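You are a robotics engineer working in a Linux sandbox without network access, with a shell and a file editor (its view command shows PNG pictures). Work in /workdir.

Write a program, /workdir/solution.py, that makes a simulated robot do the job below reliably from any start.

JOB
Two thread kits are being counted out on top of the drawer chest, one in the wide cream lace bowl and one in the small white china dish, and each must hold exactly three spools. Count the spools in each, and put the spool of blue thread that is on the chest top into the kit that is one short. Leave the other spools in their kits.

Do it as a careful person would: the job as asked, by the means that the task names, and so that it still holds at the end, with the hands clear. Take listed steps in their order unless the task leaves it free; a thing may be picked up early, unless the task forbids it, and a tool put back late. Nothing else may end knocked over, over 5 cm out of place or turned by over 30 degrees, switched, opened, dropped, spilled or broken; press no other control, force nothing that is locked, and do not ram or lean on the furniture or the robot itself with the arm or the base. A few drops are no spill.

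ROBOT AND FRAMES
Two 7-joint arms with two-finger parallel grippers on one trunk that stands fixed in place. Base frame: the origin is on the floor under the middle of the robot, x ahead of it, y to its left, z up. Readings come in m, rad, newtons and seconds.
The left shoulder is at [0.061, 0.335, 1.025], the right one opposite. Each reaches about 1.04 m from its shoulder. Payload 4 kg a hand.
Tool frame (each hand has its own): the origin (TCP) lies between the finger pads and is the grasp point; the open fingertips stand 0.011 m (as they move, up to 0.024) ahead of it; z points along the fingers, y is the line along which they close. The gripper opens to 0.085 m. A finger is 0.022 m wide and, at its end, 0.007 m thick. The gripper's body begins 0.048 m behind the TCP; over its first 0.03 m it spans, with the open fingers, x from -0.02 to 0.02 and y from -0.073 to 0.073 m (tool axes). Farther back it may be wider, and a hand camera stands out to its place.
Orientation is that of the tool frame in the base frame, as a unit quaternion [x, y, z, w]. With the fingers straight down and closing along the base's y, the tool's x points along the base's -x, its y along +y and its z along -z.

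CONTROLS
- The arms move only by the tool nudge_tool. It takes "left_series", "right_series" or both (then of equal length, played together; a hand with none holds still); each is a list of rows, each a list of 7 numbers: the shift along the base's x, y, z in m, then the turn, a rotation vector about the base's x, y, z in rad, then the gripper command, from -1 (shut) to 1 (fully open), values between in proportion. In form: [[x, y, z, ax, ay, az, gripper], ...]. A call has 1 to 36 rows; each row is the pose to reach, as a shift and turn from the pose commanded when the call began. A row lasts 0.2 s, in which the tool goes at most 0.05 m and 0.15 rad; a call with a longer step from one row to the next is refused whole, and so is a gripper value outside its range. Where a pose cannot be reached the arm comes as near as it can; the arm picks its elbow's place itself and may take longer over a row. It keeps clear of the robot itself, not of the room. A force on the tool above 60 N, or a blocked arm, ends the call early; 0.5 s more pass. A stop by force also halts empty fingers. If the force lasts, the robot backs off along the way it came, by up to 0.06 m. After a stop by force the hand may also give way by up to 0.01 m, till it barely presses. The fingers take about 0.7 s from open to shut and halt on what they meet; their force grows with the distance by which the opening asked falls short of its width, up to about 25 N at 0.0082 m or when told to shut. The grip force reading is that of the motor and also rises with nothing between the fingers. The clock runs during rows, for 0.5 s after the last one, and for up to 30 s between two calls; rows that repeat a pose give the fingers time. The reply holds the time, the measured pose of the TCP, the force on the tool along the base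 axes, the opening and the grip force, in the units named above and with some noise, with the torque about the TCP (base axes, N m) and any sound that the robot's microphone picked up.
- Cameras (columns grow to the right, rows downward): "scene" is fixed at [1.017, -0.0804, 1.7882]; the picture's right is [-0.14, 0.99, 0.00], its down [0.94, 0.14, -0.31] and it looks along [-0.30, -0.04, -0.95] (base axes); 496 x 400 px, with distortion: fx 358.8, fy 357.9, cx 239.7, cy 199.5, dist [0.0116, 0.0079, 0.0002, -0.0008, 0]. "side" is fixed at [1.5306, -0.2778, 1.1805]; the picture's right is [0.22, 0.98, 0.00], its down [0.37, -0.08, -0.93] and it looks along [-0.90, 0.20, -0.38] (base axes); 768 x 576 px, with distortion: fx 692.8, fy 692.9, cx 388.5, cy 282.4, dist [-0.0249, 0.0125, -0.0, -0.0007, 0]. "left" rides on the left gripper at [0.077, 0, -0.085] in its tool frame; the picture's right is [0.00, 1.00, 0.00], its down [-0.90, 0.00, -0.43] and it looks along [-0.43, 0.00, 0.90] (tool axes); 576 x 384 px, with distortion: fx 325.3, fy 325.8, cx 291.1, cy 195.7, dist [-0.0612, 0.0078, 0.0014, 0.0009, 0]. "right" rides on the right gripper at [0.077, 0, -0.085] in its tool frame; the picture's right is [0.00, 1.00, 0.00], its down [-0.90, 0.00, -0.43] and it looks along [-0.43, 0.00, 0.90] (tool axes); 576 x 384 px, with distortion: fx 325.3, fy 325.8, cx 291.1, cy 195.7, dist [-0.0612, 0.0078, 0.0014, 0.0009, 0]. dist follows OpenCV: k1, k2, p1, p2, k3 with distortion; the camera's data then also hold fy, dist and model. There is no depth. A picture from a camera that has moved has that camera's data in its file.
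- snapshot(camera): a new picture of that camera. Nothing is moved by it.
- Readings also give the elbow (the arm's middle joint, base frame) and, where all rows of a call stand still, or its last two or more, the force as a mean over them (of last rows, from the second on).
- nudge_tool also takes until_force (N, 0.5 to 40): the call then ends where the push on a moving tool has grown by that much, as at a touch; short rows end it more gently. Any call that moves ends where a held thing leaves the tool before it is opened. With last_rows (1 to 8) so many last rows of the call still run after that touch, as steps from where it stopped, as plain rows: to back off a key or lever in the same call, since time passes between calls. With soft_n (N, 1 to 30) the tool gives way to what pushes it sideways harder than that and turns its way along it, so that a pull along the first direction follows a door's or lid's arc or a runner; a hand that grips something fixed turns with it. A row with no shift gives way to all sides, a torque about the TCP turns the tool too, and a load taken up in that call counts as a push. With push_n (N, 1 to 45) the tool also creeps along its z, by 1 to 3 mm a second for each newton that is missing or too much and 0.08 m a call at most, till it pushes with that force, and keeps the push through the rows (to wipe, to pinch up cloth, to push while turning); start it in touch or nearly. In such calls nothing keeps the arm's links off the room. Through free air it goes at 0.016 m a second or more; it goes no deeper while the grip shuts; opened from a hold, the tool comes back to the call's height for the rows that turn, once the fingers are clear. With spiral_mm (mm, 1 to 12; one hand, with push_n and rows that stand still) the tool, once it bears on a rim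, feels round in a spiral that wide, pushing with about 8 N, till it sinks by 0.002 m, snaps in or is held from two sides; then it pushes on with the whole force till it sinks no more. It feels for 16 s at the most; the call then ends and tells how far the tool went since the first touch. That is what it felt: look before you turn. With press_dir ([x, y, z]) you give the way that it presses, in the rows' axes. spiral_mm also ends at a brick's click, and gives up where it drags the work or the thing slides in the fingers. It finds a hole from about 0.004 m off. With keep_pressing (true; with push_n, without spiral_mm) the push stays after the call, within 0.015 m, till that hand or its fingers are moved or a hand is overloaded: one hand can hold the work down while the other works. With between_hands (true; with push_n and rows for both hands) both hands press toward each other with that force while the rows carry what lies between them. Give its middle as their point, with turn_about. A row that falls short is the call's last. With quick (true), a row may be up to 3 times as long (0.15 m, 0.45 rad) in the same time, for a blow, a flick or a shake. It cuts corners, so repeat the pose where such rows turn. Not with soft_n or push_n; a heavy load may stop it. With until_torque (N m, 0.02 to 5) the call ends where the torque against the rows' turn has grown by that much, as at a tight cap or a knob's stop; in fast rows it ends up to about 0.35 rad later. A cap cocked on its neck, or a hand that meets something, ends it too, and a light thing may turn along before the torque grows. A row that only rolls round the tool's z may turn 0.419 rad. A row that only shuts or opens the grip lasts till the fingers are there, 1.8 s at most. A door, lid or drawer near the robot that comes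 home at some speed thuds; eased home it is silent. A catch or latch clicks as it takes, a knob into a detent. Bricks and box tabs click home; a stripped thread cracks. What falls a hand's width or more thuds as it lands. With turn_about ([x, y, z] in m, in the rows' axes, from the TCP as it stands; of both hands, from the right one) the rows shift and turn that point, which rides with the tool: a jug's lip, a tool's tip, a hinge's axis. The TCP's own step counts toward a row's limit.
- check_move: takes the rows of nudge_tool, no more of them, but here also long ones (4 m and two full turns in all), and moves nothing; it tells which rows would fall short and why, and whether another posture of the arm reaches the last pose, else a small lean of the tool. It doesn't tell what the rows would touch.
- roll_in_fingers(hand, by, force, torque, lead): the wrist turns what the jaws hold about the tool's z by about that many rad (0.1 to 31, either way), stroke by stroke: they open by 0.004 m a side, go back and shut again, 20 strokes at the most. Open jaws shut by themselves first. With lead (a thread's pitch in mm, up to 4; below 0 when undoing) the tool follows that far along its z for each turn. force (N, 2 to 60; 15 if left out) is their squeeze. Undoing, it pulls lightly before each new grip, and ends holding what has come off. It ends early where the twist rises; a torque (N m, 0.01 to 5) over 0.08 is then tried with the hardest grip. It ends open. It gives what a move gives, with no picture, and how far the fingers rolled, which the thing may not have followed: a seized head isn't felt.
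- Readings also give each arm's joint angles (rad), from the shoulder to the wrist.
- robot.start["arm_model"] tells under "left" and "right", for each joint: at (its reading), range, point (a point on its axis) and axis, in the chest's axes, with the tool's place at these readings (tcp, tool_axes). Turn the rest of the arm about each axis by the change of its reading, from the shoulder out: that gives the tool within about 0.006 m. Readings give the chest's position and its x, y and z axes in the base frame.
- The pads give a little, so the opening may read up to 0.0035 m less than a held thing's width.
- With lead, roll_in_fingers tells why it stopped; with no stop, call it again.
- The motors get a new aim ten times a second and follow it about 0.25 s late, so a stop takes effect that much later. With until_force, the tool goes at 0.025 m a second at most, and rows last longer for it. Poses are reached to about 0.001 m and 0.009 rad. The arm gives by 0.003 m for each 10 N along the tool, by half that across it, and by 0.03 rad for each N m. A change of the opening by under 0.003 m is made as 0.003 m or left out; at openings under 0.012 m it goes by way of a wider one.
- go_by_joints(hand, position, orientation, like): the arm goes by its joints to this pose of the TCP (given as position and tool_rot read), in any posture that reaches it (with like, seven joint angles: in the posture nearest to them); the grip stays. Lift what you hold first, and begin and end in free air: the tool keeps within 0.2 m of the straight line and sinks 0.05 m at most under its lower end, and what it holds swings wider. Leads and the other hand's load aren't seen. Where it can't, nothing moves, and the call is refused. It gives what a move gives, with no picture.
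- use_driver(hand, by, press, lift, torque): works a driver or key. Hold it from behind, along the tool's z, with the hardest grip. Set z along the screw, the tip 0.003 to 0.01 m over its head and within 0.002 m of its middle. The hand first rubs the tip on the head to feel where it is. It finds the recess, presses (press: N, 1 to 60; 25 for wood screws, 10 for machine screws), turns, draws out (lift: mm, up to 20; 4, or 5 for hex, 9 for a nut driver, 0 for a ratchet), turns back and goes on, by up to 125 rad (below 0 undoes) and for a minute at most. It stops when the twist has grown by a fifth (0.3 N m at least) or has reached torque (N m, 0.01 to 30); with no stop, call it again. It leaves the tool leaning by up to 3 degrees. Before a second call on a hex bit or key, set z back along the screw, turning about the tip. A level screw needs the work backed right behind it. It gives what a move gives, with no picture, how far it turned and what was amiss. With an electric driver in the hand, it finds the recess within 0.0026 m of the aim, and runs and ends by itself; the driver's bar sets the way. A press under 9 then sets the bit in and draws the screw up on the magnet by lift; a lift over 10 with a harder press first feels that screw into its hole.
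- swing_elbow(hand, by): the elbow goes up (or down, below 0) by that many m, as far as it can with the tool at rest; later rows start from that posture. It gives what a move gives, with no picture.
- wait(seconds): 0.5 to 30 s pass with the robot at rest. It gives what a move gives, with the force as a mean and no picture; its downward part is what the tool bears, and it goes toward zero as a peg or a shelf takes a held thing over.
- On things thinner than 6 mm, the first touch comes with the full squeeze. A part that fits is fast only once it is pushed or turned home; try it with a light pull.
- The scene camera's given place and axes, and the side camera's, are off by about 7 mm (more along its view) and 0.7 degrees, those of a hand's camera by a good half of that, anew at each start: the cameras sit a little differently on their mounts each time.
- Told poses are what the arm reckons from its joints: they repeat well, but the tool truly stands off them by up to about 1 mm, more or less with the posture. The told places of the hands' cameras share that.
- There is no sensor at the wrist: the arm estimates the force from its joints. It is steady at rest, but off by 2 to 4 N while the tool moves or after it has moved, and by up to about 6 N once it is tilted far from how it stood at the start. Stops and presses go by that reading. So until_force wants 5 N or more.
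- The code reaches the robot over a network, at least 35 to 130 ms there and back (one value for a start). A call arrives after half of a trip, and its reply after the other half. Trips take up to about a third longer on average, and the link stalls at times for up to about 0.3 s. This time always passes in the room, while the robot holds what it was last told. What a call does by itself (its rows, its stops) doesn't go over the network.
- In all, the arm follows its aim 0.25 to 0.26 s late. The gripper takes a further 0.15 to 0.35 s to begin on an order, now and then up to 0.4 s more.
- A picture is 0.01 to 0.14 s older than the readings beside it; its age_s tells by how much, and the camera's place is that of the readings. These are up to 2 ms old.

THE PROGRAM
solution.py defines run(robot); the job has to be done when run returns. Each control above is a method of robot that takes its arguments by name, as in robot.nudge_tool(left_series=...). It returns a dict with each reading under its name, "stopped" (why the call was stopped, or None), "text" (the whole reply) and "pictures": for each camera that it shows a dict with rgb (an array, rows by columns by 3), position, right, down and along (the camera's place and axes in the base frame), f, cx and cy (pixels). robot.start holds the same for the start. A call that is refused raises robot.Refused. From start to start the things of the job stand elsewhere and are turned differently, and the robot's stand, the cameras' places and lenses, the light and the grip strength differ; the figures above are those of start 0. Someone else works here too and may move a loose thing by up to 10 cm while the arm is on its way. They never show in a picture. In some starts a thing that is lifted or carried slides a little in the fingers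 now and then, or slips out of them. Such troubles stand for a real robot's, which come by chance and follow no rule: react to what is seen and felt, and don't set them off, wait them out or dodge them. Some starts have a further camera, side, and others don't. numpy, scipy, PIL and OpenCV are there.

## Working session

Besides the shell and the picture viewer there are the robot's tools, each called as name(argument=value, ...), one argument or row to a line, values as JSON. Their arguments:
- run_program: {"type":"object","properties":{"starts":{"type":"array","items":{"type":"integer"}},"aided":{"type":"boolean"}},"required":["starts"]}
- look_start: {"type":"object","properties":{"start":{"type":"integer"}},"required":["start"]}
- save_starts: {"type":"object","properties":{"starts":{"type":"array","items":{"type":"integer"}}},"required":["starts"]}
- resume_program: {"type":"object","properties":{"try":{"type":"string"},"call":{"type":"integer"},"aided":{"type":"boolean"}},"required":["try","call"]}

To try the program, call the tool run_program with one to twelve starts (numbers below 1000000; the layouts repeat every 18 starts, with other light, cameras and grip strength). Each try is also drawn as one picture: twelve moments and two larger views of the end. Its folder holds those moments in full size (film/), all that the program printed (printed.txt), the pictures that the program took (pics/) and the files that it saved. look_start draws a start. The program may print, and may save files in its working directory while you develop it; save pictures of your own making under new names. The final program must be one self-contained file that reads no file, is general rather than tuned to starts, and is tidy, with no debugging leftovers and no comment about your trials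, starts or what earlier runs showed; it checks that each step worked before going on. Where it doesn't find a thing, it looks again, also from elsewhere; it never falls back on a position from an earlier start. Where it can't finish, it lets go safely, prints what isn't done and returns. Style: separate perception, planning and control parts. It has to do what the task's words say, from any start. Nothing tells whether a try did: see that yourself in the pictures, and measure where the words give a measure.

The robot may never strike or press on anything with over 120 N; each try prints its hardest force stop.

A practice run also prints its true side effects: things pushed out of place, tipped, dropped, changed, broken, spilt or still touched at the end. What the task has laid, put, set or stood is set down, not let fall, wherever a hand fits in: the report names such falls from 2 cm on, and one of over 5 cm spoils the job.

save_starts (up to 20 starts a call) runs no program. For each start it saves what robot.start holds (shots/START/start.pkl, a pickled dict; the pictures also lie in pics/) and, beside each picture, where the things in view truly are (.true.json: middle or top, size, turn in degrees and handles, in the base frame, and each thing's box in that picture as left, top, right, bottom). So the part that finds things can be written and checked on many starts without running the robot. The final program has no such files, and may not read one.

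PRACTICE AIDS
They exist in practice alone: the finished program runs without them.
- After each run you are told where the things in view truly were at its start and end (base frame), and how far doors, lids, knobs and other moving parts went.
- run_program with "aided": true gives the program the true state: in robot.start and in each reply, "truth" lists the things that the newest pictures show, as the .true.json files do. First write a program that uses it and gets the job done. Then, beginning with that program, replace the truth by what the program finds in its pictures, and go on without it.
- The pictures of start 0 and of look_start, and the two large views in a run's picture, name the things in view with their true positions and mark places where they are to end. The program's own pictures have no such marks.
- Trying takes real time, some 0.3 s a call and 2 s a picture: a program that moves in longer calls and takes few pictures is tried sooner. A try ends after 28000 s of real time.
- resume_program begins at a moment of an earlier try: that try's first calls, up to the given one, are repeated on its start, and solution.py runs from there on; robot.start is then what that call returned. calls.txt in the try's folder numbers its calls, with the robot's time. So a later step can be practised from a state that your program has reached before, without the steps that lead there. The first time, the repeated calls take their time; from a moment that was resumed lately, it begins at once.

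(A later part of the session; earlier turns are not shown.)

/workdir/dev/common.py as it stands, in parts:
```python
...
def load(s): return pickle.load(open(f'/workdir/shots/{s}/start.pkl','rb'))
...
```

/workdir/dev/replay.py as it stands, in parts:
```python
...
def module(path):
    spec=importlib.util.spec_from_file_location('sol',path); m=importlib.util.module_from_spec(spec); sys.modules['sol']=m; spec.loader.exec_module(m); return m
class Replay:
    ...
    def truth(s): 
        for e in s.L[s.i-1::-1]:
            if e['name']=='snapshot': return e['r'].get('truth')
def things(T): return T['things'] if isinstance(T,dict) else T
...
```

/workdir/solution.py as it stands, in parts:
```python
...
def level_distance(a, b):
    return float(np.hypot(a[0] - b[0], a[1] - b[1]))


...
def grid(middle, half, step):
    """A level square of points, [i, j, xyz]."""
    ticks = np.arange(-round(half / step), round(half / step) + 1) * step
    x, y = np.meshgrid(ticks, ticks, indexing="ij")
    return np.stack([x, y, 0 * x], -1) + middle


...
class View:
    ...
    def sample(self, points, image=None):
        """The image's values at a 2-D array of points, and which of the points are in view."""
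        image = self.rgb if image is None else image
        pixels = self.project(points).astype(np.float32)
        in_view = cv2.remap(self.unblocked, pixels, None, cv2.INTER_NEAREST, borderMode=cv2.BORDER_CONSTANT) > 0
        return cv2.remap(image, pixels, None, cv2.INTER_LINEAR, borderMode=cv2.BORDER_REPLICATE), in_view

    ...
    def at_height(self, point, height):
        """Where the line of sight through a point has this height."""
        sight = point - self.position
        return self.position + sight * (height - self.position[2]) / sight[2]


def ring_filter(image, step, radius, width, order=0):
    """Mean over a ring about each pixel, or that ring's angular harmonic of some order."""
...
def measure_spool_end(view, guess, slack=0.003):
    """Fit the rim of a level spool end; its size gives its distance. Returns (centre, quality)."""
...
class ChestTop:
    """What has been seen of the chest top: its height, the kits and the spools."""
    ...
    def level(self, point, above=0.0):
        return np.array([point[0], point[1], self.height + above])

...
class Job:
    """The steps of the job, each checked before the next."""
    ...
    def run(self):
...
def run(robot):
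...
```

```bash
cd /workdir && sed -n 312,478p dev/part2.py
```

```text
        return self.reply[f"{self.side}_{name}"]

    def measured_pose(self):
        x, y, z = Rotation.from_quat(self.reading("tool_rot")).as_matrix().T
        return hand_pose(self.reading("position"), np.arctan2(y[0], -y[1]), np.arctan2(x[2], -z[2]))

    def picture(self, hold=None):
        """A picture by the hand camera, with the places of the fingers and of what they hold."""
        pose, spheres = self.measured_pose(), hand_spheres(self.reading("opening"))
        if hold is not None:
            spheres = np.vstack([spheres, hold.cover()])
        spheres[:, :3] = pose[:3] + spheres[:, :3] @ tool_axes(pose).T
        return {**self.robot.snapshot(camera=self.side)["pictures"][self.side], "blockers": spheres}

    def view(self, hold=None):
        return View(self.picture(hold), self.mount_error)

    def _series(self, shifts, turns):
        grip = np.full(len(shifts), 2 * self.opening_asked / FULL_OPENING - 1)
        return {f"{self.side}_series": np.c_[shifts, turns, grip].tolist()}

    def _rows(self, poses):
        turns = Rotation.from_matrix(tool_axes(poses) @ tool_axes(self.pose).T).as_rotvec()
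        return self._series(poses[:, :3] - self.pose[:3], turns)

    def _nudge(self, series, **stops):
        try:
            self.reply = self.robot.nudge_tool(**series, **stops)
        except self.robot.Refused as refusal:
            raise Mishap(f"A move was refused ({refusal})") from refusal

    def _arrived(self, pose):
        """Take `pose` as the commanded one if the hand is there, else the measured one."""
        measured = self.measured_pose()
        measured[3] = pose[3] + wrap(measured[3] - pose[3])
        error = np.abs(measured - pose)
        there = not self.reply["stopped"] and error[:3].max() < 0.004 and error[3:].max() < 0.03
        self.pose = pose.copy() if there else measured
        if not there:
            self.askew = Rotation.from_quat(self.reading("tool_rot")) * Rotation.from_matrix(tool_axes(measured).T)
        return there

    def _square_up(self):
        """Make the line along which the fingers close level again."""
        turn, self.askew = self.askew.inv().as_rotvec(), Rotation.identity()
        if np.linalg.norm(turn) > 0.02:
            shares = np.linspace(0, 1, int(np.linalg.norm(turn) / 0.1) + 2)[1:, None]
            self._nudge(self._series(np.zeros((len(shares), 3)), shares * turn))

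    def _steps(self, waypoints, speed):
        """Poses one row apart along the waypoints, easing in and out."""
        way = np.vstack([self.pose, *waypoints])
        legs = np.diff(way, axis=0)
        lengths = np.maximum(np.linalg.norm(legs[:, :3], axis=1), np.linalg.norm(legs[:, 3:], axis=1) / TURN_PER_METRE)
        along = np.concatenate([[0], np.cumsum(lengths + 1e-9)])
        count = int(np.ceil(along[-1] / speed)) + 3
        pace = np.minimum(np.minimum(np.arange(1, count + 1), np.arange(count, 0, -1)), 4)
        marks = np.append(np.cumsum(pace) / pace.sum(), 1.0) * along[-1]
        return np.stack([np.interp(marks, along, column) for column in way.T], -1)

    def can_follow(self, waypoints):
        steps = self._steps(waypoints, 2 * FREE_SPEED)
        steps = steps[np.linspace(0, len(steps) - 1, min(len(steps), MAX_ROWS)).astype(int)]
        try:
            return "every row is in reach" in self.robot.check_move(**self._rows(steps))["text"]
        except self.robot.Refused:
            return False

    def follow(self, waypoints, speed=FREE_SPEED, **stops):
        """Move through the waypoints. Returns whether the hand got to the last one unhindered."""
        self._square_up()
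        steps = self._steps(waypoints, speed)
        while len(steps):
            turned = np.abs(steps[:MAX_ROWS, 3:] - self.pose[3:]).sum(-1)
            count = int(np.argmax(np.append(turned, np.inf) > 2.8))
            self._nudge(self._rows(steps[:count]), **stops)
            if not self._arrived(steps[count - 1]):
                return False
            steps = steps[count:]
        return True

    def go_by_joints(self, pose):
        """Go through free air to a pose, into the posture with the elbow up."""
        try:
            self.reply = self.robot.go_by_joints(hand=self.side, position=pose[:3].tolist(), like=ELBOW_UP,
                                                 orientation=Rotation.from_matrix(tool_axes(pose)).as_quat().tolist())
        except self.robot.Refused:
            return False
        self.askew = Rotation.identity()
        return self._arrived(pose)

    def set_opening(self, opening):
        self.opening_asked = min(opening, FULL_OPENING)
        self._nudge(self._rows(self.pose[None]))

    def holds(self, width):
        return abs(self.reading("opening") - width) < 0.005

    def lower_until_touch(self, expected_height):
        """Go straight down until something bears the load. Returns whether that was felt."""
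        lowest = expected_height - 0.010
        last_stop = np.inf
        for _ in range(4):
            down = shifted(self.pose, (lowest - self.pose[2]) * UP)
            if self.follow([down], 0.002, until_force=TOUCH_FORCE):
                return False
            if self.pose[2] < expected_height + 0.003 or last_stop - self.pose[2] < 0.0025:
                return True
            last_stop = self.pose[2]
        return True


class Job:
    """The steps of the job, each checked before the next."""

    ATTEMPTS = 10

    def __init__(self, robot):
        self.robot = robot
        self.arms = [Arm(robot, side) for side in ("left", "right")]
        self.top = ChestTop()
        self.arm = self.planner = None
        self.hold = None            # how the spool sits in the hand, while it is held
        self.last_seen = None       # where the blue spool was last known to be
        self.free_place = None      # bare chest top on which it has stood

    def run(self):
        self.get_ready()
        self.locate_kits()
        short = self.count_kits()
        unsettled = False
        for _ in range(self.ATTEMPTS):
            try:
                if unsettled:
                    self.update_kits()
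                    unsettled = False
                spool = self.find_blue_spool()
                in_kit = self.top.kits[short].contains(spool.centre)
                if in_kit and (spool.upright or self.planner.lying_grasp(spool) is None):
                    self.confirm(short, spool)
                    return
                if spool.upright:
                    self.put_into(short, spool)
                else:
                    self.stand_up(spool)
            except Mishap as mishap:
                print(f"{mishap}; looking again.")
                self.let_go()
                unsettled = True
        raise GiveUp(f"the blue spool is not standing in the {short.name}")

    # -- getting about

    def get_ready(self):
        """Take the arm that is nearer to the kits, and swing the other one out of its way."""
        self.top.note_kits(View(self.robot.start["pictures"]["scene"]), self.work_area(), 0.5)
        middle = np.mean([kit.foot for kit in self.top.kits.values()] or [self.work_area()], axis=0)
        self.arm, idle = sorted(self.arms, key=lambda arm: level_distance(arm.shoulder, middle))
        self.planner = Planner(self.arm.shoulder, self.top)
        parked = hand_pose(idle.shoulder + [0.36, 0, 0.14], idle.pose[3] - bearing(idle.shoulder, idle.pose), 0.0)
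        idle.follow([shifted(idle.pose, 0.05 * UP), parked])
        if not self.arm.go_by_joints(self.planner.standby()):
            raise GiveUp("the arm cannot take up its working posture")

    def work_area(self):
        return np.mean([arm.shoulder for arm in self.arms], axis=0) + [0.65, 0, 0]
```

```bash
cd /workdir && cat dev/build.sh dev/show.py dev/pics.py dev/replay.py dev/margins.py; ls runs/011_start109 runs/011_start109/* | head -80; python3 dev/show.py runs/011_start109 | head -60
```

```text
cd /workdir; cat dev/part1.py dev/part2.py > dev/sol.py; cp dev/sol.py solution.py; for f in "$@"; do cat dev/$f.py >> solution.py; done; python3 -m py_compile solution.py
import pickle, sys, numpy as np
np.set_printoptions(precision=3, suppress=True, linewidth=200)
L=pickle.load(open(sys.argv[1]+'/log.pkl','rb'))
for i,e in enumerate(L):
    r=e['r']
    extra=''
    if e['name']=='nudge_tool':
        k=[k for k in e['kw'] if k.endswith('series')][0]; extra=f"{k[0]} {len(e['kw'][k])}rows"
    if 'right_position' in r:
        print(i,e['name'][:6],extra,f"t={r['t']:.1f}",np.array(r['right_position']),f"op={r['right_opening']:.4f} g={r['right_grasp_force']:.1f}",'F',np.round(r['right_contact_force'],1),(r['stopped'] or '')[:70],e['where'][-48:], np.round(r['right_joint angles'],1) if len(sys.argv)>2 else '')
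    else: print(i,e['name'],e['kw'].get('camera',''),e['where'][-48:], r['text'][:80] if e['name']=='check_move' else '')
import pickle, sys, numpy as np, cv2
L=pickle.load(open(sys.argv[1]+'/log.pkl','rb'))
sel=[int(a) for a in sys.argv[3:]]
ims=[]
for i,e in enumerate(L):
    if e['name']=='snapshot' and (not sel or i in sel):
        p=list(e['r']['pictures'].values())[0]
        im=cv2.resize(np.ascontiguousarray(p['rgb']),(480,320),interpolation=cv2.INTER_AREA)
        cv2.putText(im,str(i),(5,20),0,0.7,(255,0,0),2); ims.append(im)
c=int(sys.argv[2])
while len(ims)%c: ims.append(np.zeros_like(ims[0]))
cv2.imwrite('/workdir/dev/out.png',np.vstack([np.hstack(ims[k:k+c]) for k in range(0,len(ims),c)])[...,::-1])
import pickle, sys, os, re, numpy as np, importlib.util
np.set_printoptions(precision=4, suppress=True, linewidth=200)
def module(path):
    spec=importlib.util.spec_from_file_location('sol',path); m=importlib.util.module_from_spec(spec); sys.modules['sol']=m; spec.loader.exec_module(m); return m
class Replay:
    class Refused(Exception): pass
    def __init__(s,folder):
        s.L=pickle.load(open(folder+'/log.pkl','rb')); s.i=0
        p=folder+'/start.pkl'
        if not os.path.exists(p): p='/workdir/shots/%s/start.pkl'%re.search(r'start(\d+)',folder).group(1)
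        s.start=pickle.load(open(p,'rb'))
    def __getattr__(s,name):
        def call(**kw):
            e=s.L[s.i]
            if e['name']!=name: raise StopIteration(f'diverged at {s.i}: {name} vs {e["name"]}')
            s.i+=1; return e['r']
        return call
    def truth(s): 
        for e in s.L[s.i-1::-1]:
            if e['name']=='snapshot': return e['r'].get('truth')
def things(T): return T['things'] if isinstance(T,dict) else T
if __name__=='__main__':
  for folder in sys.argv[1:]:
    S=module(os.environ.get('SOL',folder+'/solution.py')); rb=Replay(folder); job=S.Job(rb); print('==',folder)
    def near(name,p):
        c=[np.array(t['centre']) for t in things(rb.truth() or []) if t['name']==name]
        return min(c,key=lambda q:np.linalg.norm(q-p)) if c else np.full(3,np.nan)
    o1=job.check_hold
    def ch(view):
        o1(view); c=job.hold.spool_centre(job.arm.measured_pose()); print(rb.i,'hold',job.hold.centre,'err mm',np.round(1000*(c-near('thread spool',c)),1),'top',round(job.top.height,4))
    job.check_hold=ch
    o2=job.top.blue_spool
    def bs(*a):
        s=o2(*a)
        if s: print(rb.i,'blue',s.upright,'err mm',np.round(1000*(s.centre-near('thread spool',s.centre)),1),'top',round(job.top.height,4))
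        return s
    job.top.blue_spool=bs
    o3=job.top.read_kit
    def rk(v,k,*a):
        s=o3(v,k,*a)
        if s: print(rb.i,k.vessel.name,len(s.spools),'err mm',np.round(1000*(s.foot-near('lace bowl' if k.vessel is S.BOWL else 'bead dish',s.foot))[:2],1),'top',round(job.top.height,4))
        return s
    job.top.read_kit=rk
    try: job.run()
    except (StopIteration,S.GiveUp) as e: print(e)
    print('mount',job.arm.mount_error)
import sys,glob,inspect; sys.path.insert(0,'dev')
from replay import *
import io, contextlib, collections
M=collections.defaultdict(list)
for f in sys.argv[1:]:
    S=module(f+'/solution.py'); rb=Replay(f)
    om=S.measure_spool_end
    def ms(*a):
        r=om(*a); names=[x.function for x in inspect.stack(0)]
        k=next((n for n in('check_hold','centre_on') if n in names),None)
        if k: M[k].append((round(r[1],2),f[-10:],rb.i))
        return r
    S.measure_spool_end=ms
    of=S.find_bowl
    def fb(view,middle,half):
        r=of(view,middle,half); names=[x for x in inspect.stack(0)]
        k='bowl '+str(next((x.frame.f_locals.get('standoff') for x in names if x.function=='approach'),''))
        M[k].append((0 if r is None else round(S.panel_likeness(view,S.fine_pattern(view,middle),r),2),f[-10:],rb.i)); return r
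    S.FINDERS[S.BOWL]=fb
    with contextlib.redirect_stdout(io.StringIO()):
        try: S.Job(rb).run()
        except Exception as e: M['exc'].append((0,f[-10:],repr(e)))
for k,v in M.items(): print(k,len(v),'median',np.median([x[0] for x in v]),sorted(v)[:4])
runs/011_start109/calls.txt
runs/011_start109/film.png
runs/011_start109/log.pkl
runs/011_start109/printed.txt
runs/011_start109/solution.py
runs/011_start109/start.pkl

runs/011_start109:
calls.txt
film
film.png
log.pkl
pics
printed.txt
solution.py
start.pkl

runs/011_start109/film:
00_0s.png
01_18s.png
02_37s.png
03_50s.png
04_70s.png
05_86s.png
06_108s.png
07_124s.png
08_152s.png
09_171s.png
10_205s.png
11_221s.png

runs/011_start109/pics:
000_left.json
000_left.png
000_right.json
000_right.png
000_scene.json
000_scene.png
000_side.json
000_side.png
005_right.json
005_right.png
008_right.json
008_right.png
011_right.json
011_right.png
013_right.json
013_right.png
016_right.json
016_right.png
019_right.json
019_right.png
022_right.json
022_right.png
025_right.json
025_right.png
028_right.json
028_right.png
030_right.json
030_right.png
034_right.json
034_right.png
036_right.json
036_right.png
039_right.json
039_right.png
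042_right.json
042_right.png
044_right.json
044_right.png
048_right.json
048_right.png
050_right.json
050_right.png
053_right.json
053_right.png
056_right.json
056_right.png
058_right.json
058_right.png
0 nudge_ l 10rows t=4.2 [ 0.503 -0.338  1.01 ] op=0.0852 g=0.1 F [-2.6  1.2  0.9]  module_as_main>_run_code>get_ready>follow>_nudge 
1 go_by_  t=12.6 [ 0.544 -0.334  1.06 ] op=0.0852 g=0.2 F [-2.3  0.   0. ]  _module_as_main>_run_code>get_ready>go_by_joints 
2 nudge_ r 13rows t=15.8 [ 0.79  -0.111  0.916] op=0.0852 g=0.0 F [-2.5 -0.9  1. ]  ode>count_kits>inspect_kits>travel>follow>_nudge 
3 snapshot right s_main>_run_code>count_kits>inspect_kits>picture 
4 nudge_ r 9rows t=18.2 [ 0.662 -0.262  0.917] op=0.0852 g=0.2 F [-3.9 -0.6  1.1]  ode>count_kits>inspect_kits>travel>follow>_nudge 
5 snapshot right s_main>_run_code>count_kits>inspect_kits>picture 
6 nudge_ r 12rows t=24.6 [ 0.394 -0.173  1.074] op=0.0852 g=0.1 F [-1.8 -1.5  1.4]  ool>blue_spool_near>look_at>travel>follow>_nudge 
7 snapshot right _blue_spool>blue_spool_near>look_at>view>picture 
8 nudge_ r 10rows t=29.5 [ 0.519 -0.15   0.856] op=0.0604 g=0.1 F [-2.1 -1.3 -0.2]  ain>_run_code>put_into>take>travel>follow>_nudge 
9 snapshot right ule_as_main>_run_code>put_into>take>view>picture 
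10 nudge_ r 9rows t=32.1 [ 0.555 -0.099  0.804] op=0.0604 g=0.1 F [-1.6 -2.1  1. ]  le_as_main>_run_code>put_into>take>follow>_nudge 
11 snapshot right n>_run_code>put_into>take>centre_on>view>picture 
12 nudge_ r 8rows t=34.3 [ 0.529 -0.137  0.842] op=0.0604 g=0.0 F [-0.5 -2.4 -0.7]  un_module_as_main>_run_code>let_go>follow>_nudge 
13 nudge_ r 11rows t=37.1 [ 0.771 -0.116  0.964] op=0.0604 g=0.2 F [-3.7 -0.7  0. ]  de>update_kits>inspect_kits>travel>follow>_nudge 
14 snapshot right _main>_run_code>update_kits>inspect_kits>picture 
15 nudge_ r 9rows t=39.5 [ 0.642 -0.261  0.963] op=0.0604 g=0.1 F [-2.1  1.6 -1. ]  de>update_kits>inspect_kits>travel>follow>_nudge 
16 snapshot right _main>_run_code>update_kits>inspect_kits>picture 
17 nudge_ r 11rows t=45.4 [ 0.397 -0.172  1.073] op=0.0600 g=0.0 F [-2.1 -2.3  0.1]  ool>blue_spool_near>look_at>travel>follow>_nudge 
18 snapshot right _blue_spool>blue_spool_near>look_at>view>picture 
19 nudge_ r 10rows t=50.5 [ 0.519 -0.149  0.855] op=0.0604 g=0.1 F [-2.  -2.7  1. ]  ain>_run_code>put_into>take>travel>follow>_nudge 
20 snapshot right ule_as_main>_run_code>put_into>take>view>picture 
21 nudge_ r 9rows t=53.1 [ 0.556 -0.098  0.802] op=0.0600 g=0.1 F [-1.2 -2.8  1.7]  le_as_main>_run_code>put_into>take>follow>_nudge 
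22 snapshot right n>_run_code>put_into>take>centre_on>view>picture 
23 nudge_ r 8rows t=55.3 [ 0.529 -0.136  0.841] op=0.0604 g=0.1 F [-0.5 -1.3  0.4]  un_module_as_main>_run_code>let_go>follow>_nudge 
24 nudge_ r 11rows t=58.0 [ 0.771 -0.116  0.964] op=0.0604 g=0.1 F [-2.1  0.8  0. ]  de>update_kits>inspect_kits>travel>follow>_nudge 
25 snapshot right _main>_run_code>update_kits>inspect_kits>picture 
26 nudge_ r 9rows t=60.5 [ 0.644 -0.26   0.963] op=0.0604 g=0.0 F [-2.7 -0.1  1.1]  de>update_kits>inspect_kits>travel>follow>_nudge 
27 snapshot right _main>_run_code>update_kits>inspect_kits>picture 
28 nudge_ r 11rows t=65.1 [ 0.397 -0.17   1.072] op=0.0604 g=0.1 F [-2.8  0.7 -0.3]  ool>blue_spool_near>look_at>travel>follow>_nudge 
29 snapshot right _blue_spool>blue_spool_near>look_at>view>picture 
30 nudge_ r 10rows t=70.3 [ 0.518 -0.149  0.854] op=0.0604 g=0.1 F [-1.6 -1.9  0.8]  ain>_run_code>put_into>take>travel>follow>_nudge 
31 snapshot right ule_as_main>_run_code>put_into>take>view>picture 
32 nudge_ r 9rows t=72.9 [ 0.555 -0.098  0.803] op=0.0604 g=0.0 F [-1.8 -1.1  2.9]  le_as_main>_run_code>put_into>take>follow>_nudge 
33 snapshot right n>_run_code>put_into>take>centre_on>view>picture 
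34 nudge_ r 8rows t=75.1 [ 0.529 -0.137  0.841] op=0.0604 g=0.0 F [-1.8 -0.7 -0.8]  un_module_as_main>_run_code>let_go>follow>_nudge 
35 nudge_ r 11rows t=78.4 [ 0.77  -0.117  0.962] op=0.0600 g=0.1 F [-3.3  0.6  0.7]  de>update_kits>inspect_kits>travel>follow>_nudge 
36 snapshot right _main>_run_code>update_kits>inspect_kits>picture 
37 nudge_ r 9rows t=80.9 [ 0.644 -0.26   0.964] op=0.0604 g=0.0 F [-3.5  1.   0.1]  de>update_kits>inspect_kits>travel>follow>_nudge 
38 snapshot right _main>_run_code>update_kits>inspect_kits>picture 
39 nudge_ r 11rows t=85.9 [ 0.397 -0.171  1.071] op=0.0604 g=0.0 F [-3.3 -0.7  0.6]  ool>blue_spool_near>look_at>travel>follow>_nudge 
40 snapshot right _blue_spool>blue_spool_near>look_at>view>picture 
41 nudge_ r 10rows t=91.7 [ 0.519 -0.148  0.854] op=0.0604 g=0.0 F [-1.4 -3.4  1.5]  ain>_run_code>put_into>take>travel>follow>_nudge 
42 snapshot right ule_as_main>_run_code>put_into>take>view>picture 
43 nudge_ r 9rows t=94.2 [ 0.556 -0.099  0.802] op=0.0600 g=0.0 F [-0.6 -2.9  1.4]  le_as_main>_run_code>put_into>take>follow>_nudge 
44 snapshot right n>_run_code>put_into>take>centre_on>view>picture 
45 nudge_ r 8rows t=96.5 [ 0.53  -0.136  0.841] op=0.0604 g=0.0 F [-0.5 -2.9  0.4]  un_module_as_main>_run_code>let_go>follow>_nudge 
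46 nudge_ r 11rows t=101.4 [ 0.772 -0.115  0.963] op=0.0604 g=0.0 F [-2.2 -0.3  0.4]  de>update_kits>inspect_kits>travel>follow>_nudge 
47 snapshot right _main>_run_code>update_kits>inspect_kits>picture 
48 nudge_ r 9rows t=103.8 [ 0.644 -0.26   0.963] op=0.0604 g=0.0 F [-2.2  0.3 -0.7]  de>update_kits>inspect_kits>travel>follow>_nudge 
49 snapshot right _main>_run_code>update_kits>inspect_kits>picture 
50 nudge_ r 11rows t=108.4 [ 0.397 -0.171  1.071] op=0.0604 g=0.0 F [-2.6  0.2  0.8]  ool>blue_spool_near>look_at>travel>follow>_nudge 
51 snapshot right _blue_spool>blue_spool_near>look_at>view>picture 
52 nudge_ r 10rows t=113.7 [ 0.519 -0.149  0.854] op=0.0604 g=0.0 F [-1.3 -2.5  1.7]  ain>_run_code>put_into>take>travel>follow>_nudge 
53 snapshot right ule_as_main>_run_code>put_into>take>view>picture 
54 nudge_ r 9rows t=116.2 [ 0.555 -0.098  0.802] op=0.0604 g=0.0 F [-2.3 -3.7  0.3]  le_as_main>_run_code>put_into>take>follow>_nudge 
55 snapshot right n>_run_code>put_into>take>centre_on>view>picture 
56 nudge_ r 8rows t=118.5 [ 0.53  -0.137  0.841] op=0.0604 g=0.0 F [-2.7 -2.2  0.4]  un_module_as_main>_run_code>let_go>follow>_nudge 
57 nudge_ r 11rows t=121.2 [ 0.771 -0.116  0.962] op=0.0604 g=0.0 F [-2.8 -1.5  0.5]  de>update_kits>inspect_kits>travel>follow>_nudge 
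58 snapshot right _main>_run_code>update_kits>inspect_kits>picture 
59 nudge_ r 9rows t=123.7 [ 0.645 -0.261  0.962] op=0.0604 g=0.1 F [-3.9 -0.1 -0.3]  de>update_kits>inspect_kits>travel>follow>_nudge 
```

```bash
cd /workdir && python3 dev/pics.py runs/011_start109 3 3 5 7 9 11 22
```

```text
(no output)
```

View /workdir/dev/out.png

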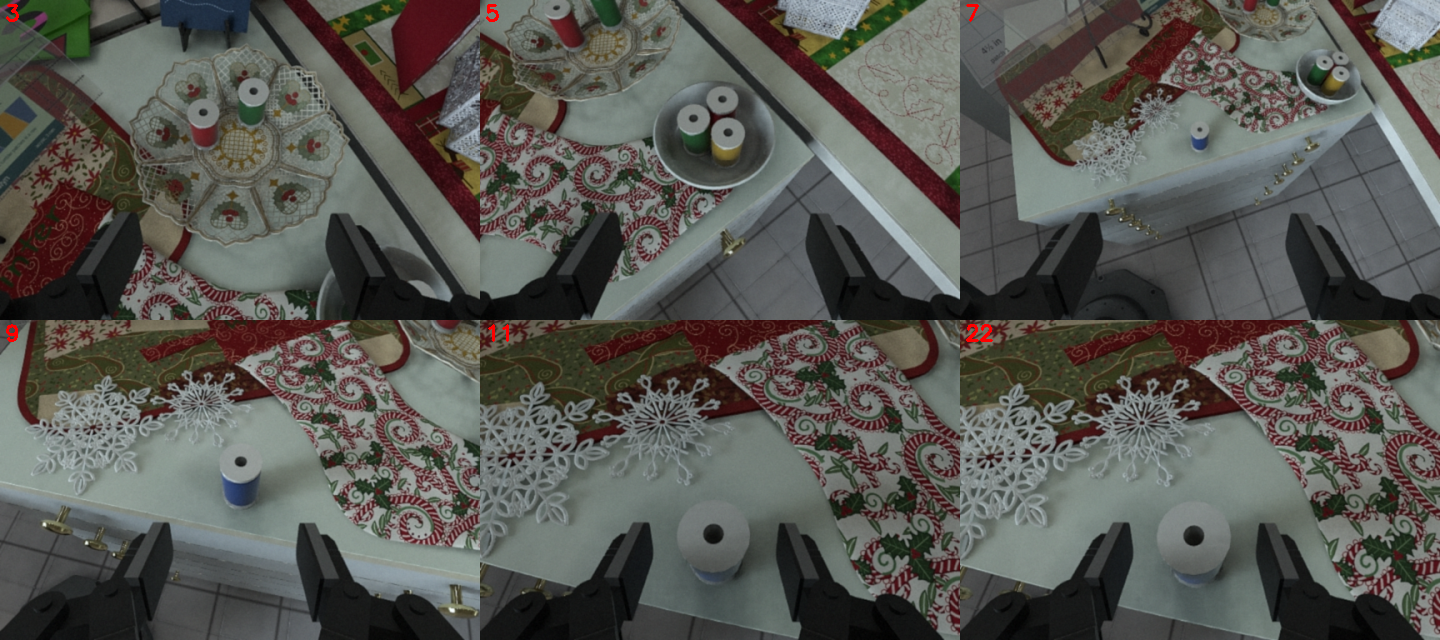

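```bash
cd /workdir && cat > dev/t13.py <<'EOF'
import sys,inspect; sys.path.insert(0,'dev')
from replay import *
import io, contextlib
for f in sys.argv[1:]:
    S=module(f+'/solution.py'); rb=Replay(f); job=S.Job(rb)
    oc=job.centre_on
    def co(spool,hold):
        i=rb.i
        view=job.arm.view(); rb.i=i
        top=job.top
        middle=top.level(spool.centre,S.SPOOL_LENGTH+0.003)
        step=0.0015
        pts=S.grid(middle,0.03,step); rgb,inv=view.sample(pts)
        pale=rgb.min(-1); face=S.ring_filter(pale,step,0.0095,0.005)
        un=np.sqrt(np.maximum(S.ring_filter(pale**2,step,0.0095,0.005)-face**2,0))
        bore=S.ring_filter(rgb.mean(-1),step,0.0015,0.003); whole=S.ring_filter(inv,step,0.0095,0.005)
        sc=(face-bore)/(un+0.05*face+1)
        k=np.unravel_index(np.argmax(sc),sc.shape)
        e,q=S.measure_spool_end(view,pts[k])
        e2,q2=S.measure_spool_end(view,top.level(spool.centre,S.SPOOL_LENGTH),0.012)
        print(f[-9:],i,'score %.1f face %.0f bore %.0f un %.1f whole %.3f'%(sc[k],face[k],bore[k],un[k],whole[k]),'off',np.round(1000*(pts[k]-middle)[:2],1),'q %.2f'%q,np.round(1000*(e-top.level(spool.centre,S.SPOOL_LENGTH)),1),'q2 %.2f'%q2,np.round(1000*(e2-top.level(spool.centre,S.SPOOL_LENGTH)),1),'top %.4f'%top.height,'mount',np.round(1000*job.arm.mount_error,1),file=sys.stderr)
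        return oc(spool,hold)
    job.centre_on=co
    with contextlib.redirect_stdout(io.StringIO()):
        try: job.run()
        except Exception as e: print(repr(e),file=sys.stderr)
EOF
python3 dev/t13.py runs/011_start1*
```

```text
_start100 11 score 6.7 face 130 bore 32 un 7.2 whole 1.000 off [0. 0.] q 0.52 [ 0.8  1.  -3.5] q2 0.52 [ 0.9  1.  -3.6] top 0.7629 mount [1.  3.2 3.2]
_start101 13 score 7.6 face 139 bore 37 un 5.5 whole 1.000 off [0. 0.] q 0.61 [ 1.7  1.1 -3. ] q2 0.60 [ 1.7  1.1 -3. ] top 0.7623 mount [-4.6  1.4  1.8]
_start102 11 score 7.9 face 153 bore 41 un 5.4 whole 1.000 off [-1.5 -1.5] q 0.68 [-0.2 -0.3 -0.6] q2 0.67 [-0.2 -0.3 -0.6] top 0.7609 mount [ 4.4 -1.4 -3.8]
_start103 11 score 7.4 face 138 bore 34 un 6.2 whole 1.000 off [-1.5 -1.5] q 0.70 [-0.7 -0.6  0.1] q2 0.69 [-0.7 -0.6  0.1] top 0.7596 mount [ 3.4 -2.4 -0.2]
_start104 11 score 6.9 face 163 bore 46 un 7.8 whole 1.000 off [0. 0.] q 0.67 [ 0.4  1.2 -1.8] q2 0.66 [ 0.4  1.2 -1.8] top 0.7611 mount [-1.8  0.  -3. ]
_start105 11 score 5.1 face 121 bore 30 un 10.7 whole 1.000 off [ 0.  -1.5] q 0.61 [ 1.3  0.4 -3.6] q2 0.62 [ 1.3  0.3 -3.5] top 0.7632 mount [ 2.2 -0.8  5.4]
_start106 11 score 6.8 face 151 bore 34 un 8.7 whole 1.000 off [ 0.  -1.5] q 0.68 [ 0.1  0.2 -2. ] q2 0.66 [ 0.1  0.2 -2. ] top 0.7615 mount [ 1.2  0.2 -4.6]
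_start107 11 score 7.0 face 133 bore 32 un 6.9 whole 1.000 off [-1.5 -1.5] q 0.61 [-0.4  0.3 -0.8] q2 0.60 [-0.4  0.3 -0.8] top 0.7607 mount [ -0.4   4.8 -13. ]
_start108 11 score 6.7 face 130 bore 35 un 6.7 whole 1.000 off [ 0.  -1.5] q 0.69 [ 1.4  0.4 -3.7] q2 0.67 [ 1.4  0.4 -3.6] top 0.7635 mount [-0.6  4.6 -6.4]
_start109 11 score 4.3 face 105 bore 24 un 12.7 whole 1.000 off [0. 0.] q 0.53 [ 1.2  1.3 -2.7] q2 0.53 [ 1.2  1.3 -2.7] top 0.7617 mount [ 4.4 -2.2 -4.2]
_start109 22 score 4.4 face 119 bore 32 un 13.1 whole 1.000 off [1.5 0. ] q 0.56 [ 1.3  0.9 -1.9] q2 0.55 [ 1.2  0.9 -1.8] top 0.7611 mount [ 4.4 -2.2 -4.2]
_start109 33 score 4.2 face 126 bore 34 un 14.5 whole 1.000 off [1.5 0. ] q 0.57 [ 1.3  1.5 -1.8] q2 0.57 [ 1.3  1.5 -1.7] top 0.7610 mount [ 4.4 -2.2 -4.2]
_start109 44 score 4.4 face 129 bore 31 un 14.9 whole 1.000 off [0. 0.] q 0.58 [ 1.   1.1 -1.6] q2 0.59 [ 1.   1.1 -1.6] top 0.7609 mount [ 4.4 -2.2 -4.2]
_start109 55 score 4.7 face 112 bore 27 un 11.6 whole 1.000 off [1.5 0. ] q 0.56 [ 1.4  0.8 -1.8] q2 0.57 [ 1.4  0.8 -1.7] top 0.7609 mount [ 4.4 -2.2 -4.2]
_start109 66 score 4.4 face 122 bore 27 un 14.4 whole 1.000 off [0. 0.] q 0.58 [ 0.9  1.  -1.6] q2 0.58 [ 0.9  1.  -1.5] top 0.7608 mount [ 4.4 -2.2 -4.2]
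_start109 77 score 4.4 face 114 bore 26 un 13.4 whole 1.000 off [0. 0.] q 0.57 [ 0.9  1.2 -1.7] q2 0.58 [ 0.9  1.2 -1.6] top 0.7609 mount [ 4.4 -2.2 -4.2]
_start109 88 score 4.3 face 115 bore 27 un 13.4 whole 1.000 off [0. 0.] q 0.58 [ 1.   1.1 -1.6] q2 0.59 [ 1.   1.1 -1.6] top 0.7609 mount [ 4.4 -2.2 -4.2]
_start109 99 score 4.5 face 111 bore 23 un 13.0 whole 1.000 off [0. 0.] q 0.58 [ 0.8  1.2 -1.8] q2 0.57 [ 0.8  1.1 -1.8] top 0.7609 mount [ 4.4 -2.2 -4.2]
_start109 110 score 4.6 face 122 bore 26 un 13.8 whole 1.000 off [0. 0.] q 0.59 [ 0.9  1.  -1.5] q2 0.59 [ 0.9  0.9 -1.5] top 0.7609 mount [ 4.4 -2.2 -4.2]
GiveUp('the blue spool is not standing in the lace bowl')
_start110 11 score 6.7 face 156 bore 46 un 7.7 whole 1.000 off [0. 0.] q 0.72 [ 1.4  1.8 -2.9] q2 0.72 [ 1.4  1.8 -2.9] top 0.7621 mount [ 2.  -1.   2.6]
_start111 11 score 7.5 face 133 bore 32 un 5.7 whole 1.000 off [ 0.  -1.5] q 0.65 [-0.6 -1.5  2.4] q2 0.65 [-0.6 -1.5  2.4] top 0.7564 mount [-0.4  2.8  2. ]
```

```bash
cd /workdir && python3 dev/margins.py runs/011*
```

```text
bowl  44 median 0.58 [(0.54, '1_start109', 6), (0.56, '1_start100', 6), (0.56, '1_start100', 32), (0.56, '1_start105', 6)]
centre_on 11 median 0.67 [(0.52, '1_start100', 12), (0.61, '1_start101', 14), (0.61, '1_start105', 12), (0.61, '1_start107', 12)]
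check_hold 44 median 0.775 [(0.54, '1_start105', 16), (0.61, '1_start100', 16), (0.61, '1_start104', 16), (0.62, '1_start106', 16)]
bowl 0.15 11 median 0.41 [(0.35, '1_start108', 18), (0.36, '1_start100', 18), (0.39, '1_start107', 17), (0.4, '1_start110', 18)]
bowl 0.06 11 median 0.38 [(0.36, '1_start100', 20), (0.36, '1_start101', 22), (0.36, '1_start108', 20), (0.38, '1_start104', 20)]
exc 1 median 0.0 [(0, '1_start109', "GiveUp('the blue spool is not standing in the lace bowl')")]
```

```bash
cd /workdir && ls runs | tr '\n' ' '; cat > dev/t14.py <<'EOF'
# collect candidate spool ends in every close view of the logs, with old/new scores and roundness
import sys,inspect,glob; sys.path.insert(0,'dev')
from replay import *
import io, contextlib
from multiprocessing import Pool
def scores(S,view,middle,half):
    step=0.0015
    pts=S.grid(middle,half,step); rgb,inv=view.sample(pts)
    pale=rgb.min(-1); face=S.ring_filter(pale,step,0.0095,0.005)
    var=S.ring_filter(pale**2,step,0.0095,0.005)-face**2
    h1=np.abs(S.ring_filter(pale,step,0.0095,0.005,1))**2
    bore=S.ring_filter(rgb.mean(-1),step,0.0015,0.003); whole=S.ring_filter(inv,step,0.0095,0.005)>0.99
    old=whole*(face-bore)/(np.sqrt(np.maximum(var,0))+0.05*face+1)
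    new=whole*(face-bore)/(np.sqrt(np.maximum(var-2*h1,0))+0.05*face+1)
    return pts,old,new
def one(f):
    S=module(f+'/solution.py'); rb=Replay(f); job=S.Job(rb); out=[]
    ou=S.ChestTop.upright_spools
    def us(self,view,middle,half,kit=None):
        names=[x.function for x in inspect.stack(0)]
        where=next((n for n in('centre_on','kit_stayed','take','inspect_kits','blue_spool_near') if n in names),'?')
        pts,old,new=scores(S,view,self.level(middle,S.SPOOL_LENGTH+0.003),half+S.SPOOL_RADIUS)
        from scipy import ndimage
        T=[t for t in things(rb.truth() or []) if 'spool' in t['name']]
        fnd=(new==ndimage.maximum_filter(new,11))&(new>2.5)
        om=ndimage.maximum_filter(old,3)
        for i,j in zip(*np.nonzero(fnd)):
            p=pts[i,j]; e,q=S.measure_spool_end(view,p)
            d=min([S.level_distance(view.at_height(p,t['centre'][2]+0.027),t['centre']) for t in T],default=np.nan)
            out.append((f[-12:],rb.i,where,float(om[i,j]),float(new[i,j]),q,d,p.copy()))
        return ou(self,view,middle,half,kit)
    S.ChestTop.upright_spools=us
    with contextlib.redirect_stdout(io.StringIO()):
        try: job.run()
        except Exception as e: pass
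    return out
if __name__=='__main__':
    F=[f for f in sys.argv[1:] if os.path.exists(f+'/log.pkl')]
    with Pool(4) as P: R=sum(P.map(one,F,1),[])
    pickle.dump(R,open('dev/cands.pkl','wb')); print(len(R))
EOF
nproc; time python3 dev/t14.py runs/007* runs/008* runs/011*
```

```text
002_start0 003_start1 003_start10 003_start16 003_start2 003_start3 003_start4 003_start8 003_start9 005_start0 005_start9 006_start0 006_start9 007_start1 007_start2 007_start3 007_start4 007_start5 007_start6 007_start7 007_start8 008_start10 008_start11 008_start12 008_start13 008_start14 008_start15 008_start16 008_start17 008_start18 008_start19 008_start20 008_start21 009_start22 009_start23 009_start24 009_start25 009_start26 009_start27 010_start28 010_start29 010_start30 010_start31 010_start32 010_start33 010_start34 011_start100 011_start101 011_start102 011_start103 011_start104 011_start105 011_start106 011_start107 011_start108 011_start109 011_start110 011_start111 2
526
real	2m22.826s
user	4m5.253s
sys	0m2.664s
```

```bash
cd /workdir && cat > dev/t15.py <<'EOF'
import pickle, numpy as np, collections
R=pickle.load(open('dev/cands.pkl','rb'))
G=collections.defaultdict(list)
for f,i,w,o,n,q,d,p in R:
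    lab='?' if np.isnan(d) else ('T' if d<0.008 else 'F')
    G[lab,w].append((round(n,1),round(o,1),round(q,2),f,i))
for k in sorted(G):
    v=sorted(G[k]); print(k,len(v)); 
    if k[0]=='T': print('   low new',v[:4]); print('   low q',sorted(v,key=lambda x:x[2])[:3])
    elif k[0]=='F': print('   high new',v[-5:]); print('   high q',sorted(v,key=lambda x:x[2])[-3:])
    else: print('   ',[(x[0],x[1],x[2]) for x in v if x[0]<7.5])
EOF
python3 dev/t15.py
```

```text
('?', 'blue_spool_near') 153
    [(2.5, 0.7, 0.12), (2.5, 0.9, 0.02), (2.5, 1.2, 0.05), (2.5, 1.2, 0.06), (2.5, 1.4, 0.03), (2.5, 1.4, 0.2), (2.5, 1.4, 0.24), (2.5, 1.5, 0.04), (2.5, 1.5, 0.3), (2.5, 1.9, 0.32), (2.5, 2.2, 0.19), (2.5, 2.2, 0.21), (2.5, 2.2, 0.22), (2.5, 2.2, 0.25), (2.5, 2.2, 0.97), (2.5, 2.5, 0.38), (2.5, 2.5, 0.41), (2.6, 1.0, 0.05), (2.6, 1.2, 0.0), (2.6, 1.2, 0.0), (2.6, 1.3, 0.0), (2.6, 1.3, 0.04), (2.6, 1.4, 0.03), (2.6, 1.4, 0.23), (2.6, 1.5, 0.14), (2.6, 1.6, 0.02), (2.6, 2.2, 0.23), (2.6, 2.2, 0.25), (2.6, 2.3, 0.21), (2.6, 2.3, 0.22), (2.6, 2.3, 0.22), (2.6, 2.6, 0.31), (2.6, 2.6, 0.33), (2.6, 2.6, 0.36), (2.6, 2.6, 0.38), (2.6, 2.6, 0.41), (2.6, 2.6, 0.41), (2.6, 2.6, 0.71), (2.7, 1.0, 0.0), (2.7, 1.0, 0.02), (2.7, 1.1, 0.0), (2.7, 1.4, -0.0), (2.7, 1.5, 0.0), (2.7, 1.6, 0.0), (2.7, 2.3, 0.28), (2.7, 2.3, 0.29), (2.7, 2.4, 0.31), (2.7, 2.6, 0.41), (2.7, 2.7, 0.33), (2.7, 2.7, 0.37), (2.7, 2.7, 0.37), (2.7, 2.7, 0.38), (2.8, 0.8, 0.05), (2.8, 1.1, -0.0), (2.8, 1.3, -0.0), (2.8, 1.3, 0.18), (2.8, 1.5, 0.17), (2.8, 1.6, 0.0), (2.8, 2.4, 0.27), (2.8, 2.6, 0.1), (2.8, 2.7, 0.41), (2.9, 0.9, 0.09), (2.9, 1.5, 0.0), (2.9, 1.5, 0.0), (2.9, 1.5, 0.0), (2.9, 1.5, 0.0), (2.9, 2.5, 0.26), (3.1, 0.9, 0.12), (3.1, 2.9, 0.08), (3.1, 2.9, 0.12), (3.1, 3.1, 0.04), (3.2, 0.9, 0.13), (3.2, 3.0, 0.04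), (3.3, 1.0, 0.06), (3.7, 3.1, 0.19), (4.5, 3.3, 0.47), (4.9, 4.9, 0.94), (6.2, 6.2, 0.79), (6.2, 6.2, 0.91), (6.6, 6.6, 0.81), (7.0, 7.0, 0.91)]
('?', 'centre_on') 21
    []
('?', 'inspect_kits') 279
    [(2.5, 1.2, 0.01), (2.5, 1.2, 0.03), (2.5, 1.2, 0.04), (2.5, 1.2, 0.06), (2.5, 1.3, 0.0), (2.5, 1.3, 0.0), (2.5, 1.3, 0.02), (2.5, 1.5, 0.16), (2.5, 1.6, 0.13), (2.5, 2.2, 0.12), (2.6, 1.2, 0.03), (2.6, 1.3, 0.0), (2.6, 1.3, 0.01), (2.6, 1.3, 0.08), (2.6, 1.5, 0.02), (2.6, 2.4, 0.12), (2.7, 1.1, 0.0), (2.7, 1.2, 0.0), (2.7, 1.2, 0.0), (2.7, 1.2, 0.02), (2.7, 1.2, 0.02), (2.7, 1.3, 0.0), (2.7, 1.4, 0.0), (2.7, 1.5, -0.0), (2.7, 1.5, 0.03), (2.7, 1.5, 0.03), (2.7, 1.6, 0.0), (2.7, 1.6, 0.18), (2.7, 1.6, 0.21), (2.7, 1.7, 0.0), (2.7, 1.7, 0.17), (2.7, 2.3, 0.11), (2.8, 1.1, 0.0), (2.8, 1.1, 0.0), (2.8, 1.2, 0.0), (2.8, 1.2, 0.03), (2.8, 1.4, 0.0), (2.8, 1.5, -0.0), (2.8, 1.5, 0.0), (2.8, 1.5, 0.0), (2.8, 1.5, 0.01), (2.8, 1.5, 0.01), (2.8, 1.6, 0.0), (2.8, 1.6, 0.0), (2.8, 1.6, 0.0), (2.8, 1.6, 0.0), (2.8, 1.6, 0.0), (2.8, 1.6, 0.03), (2.8, 1.6, 0.03), (2.8, 1.6, 0.03), (2.8, 1.6, 0.03), (2.8, 1.6, 0.05), (2.8, 1.6, 0.16), (2.8, 1.7, 0.16), (2.8, 1.7, 0.18), (2.8, 1.7, 0.22), (2.8, 2.3, 0.11), (2.9, 1.3, -0.0), (2.9, 1.5, 0.0), (2.9, 1.5, 0.0), (2.9, 1.5, 0.0), (2.9, 1.5, 0.01), (2.9, 1.6, -0.0), (2.9, 1.6, 0.0), (2.9, 1.6, 0.0), (2.9, 1.6, 0.03), (2.9, 1.7, 0.2), (2.9, 1.7, 0.2), (2.9, 2.5, 0.12), (2.9, 2.7, 0.12), (3.0, 1.2, 0.02), (3.0, 1.5, 0.03), (3.0, 1.7, 0.02), (3.0, 2.5, 0.09), (3.0, 2.6, 0.13), (3.0, 2.7, 0.11), (3.0, 2.7, 0.12), (3.0, 2.7, 0.13), (3.0, 2.7, 0.13), (3.1, 2.6, 0.12), (3.1, 2.6, 0.13), (3.1, 2.7, 0.1), (3.1, 2.7, 0.1), (3.1, 2.7, 0.11), (3.1, 2.7, 0.12), (3.1, 2.7, 0.13), (3.2, 2.6, 0.1), (3.2, 3.2, 0.14), (3.4, 2.8, 0.08), (3.4, 2.9, 0.09), (3.5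, 2.8, 0.09), (3.5, 2.9, 0.09), (3.5, 3.0, 0.14), (3.5, 3.5, 0.1), (3.6, 3.1, 0.11), (3.6, 3.1, 0.13), (3.6, 3.2, 0.09), (3.7, 3.0, 0.1), (3.7, 3.7, 0.12), (3.7, 3.7, 0.13), (3.8, 3.1, 0.08), (3.8, 3.3, 0.09), (3.8, 3.8, 0.09), (3.9, 3.9, 0.12), (3.9, 3.9, 0.13), (4.0, 3.4, 0.11), (4.6, 4.6, 0.12), (4.7, 4.7, 0.14)]
('?', 'kit_stayed') 42
    []
('?', 'take') 31
    [(3.6, 3.0, 0.12), (3.7, 3.1, 0.1), (3.9, 3.2, 0.11), (3.9, 3.2, 0.12), (3.9, 3.4, 0.1), (4.0, 3.2, 0.11), (4.0, 3.4, 0.11), (4.1, 3.4, 0.1), (4.1, 3.5, 0.1), (4.2, 3.6, 0.1)]
```

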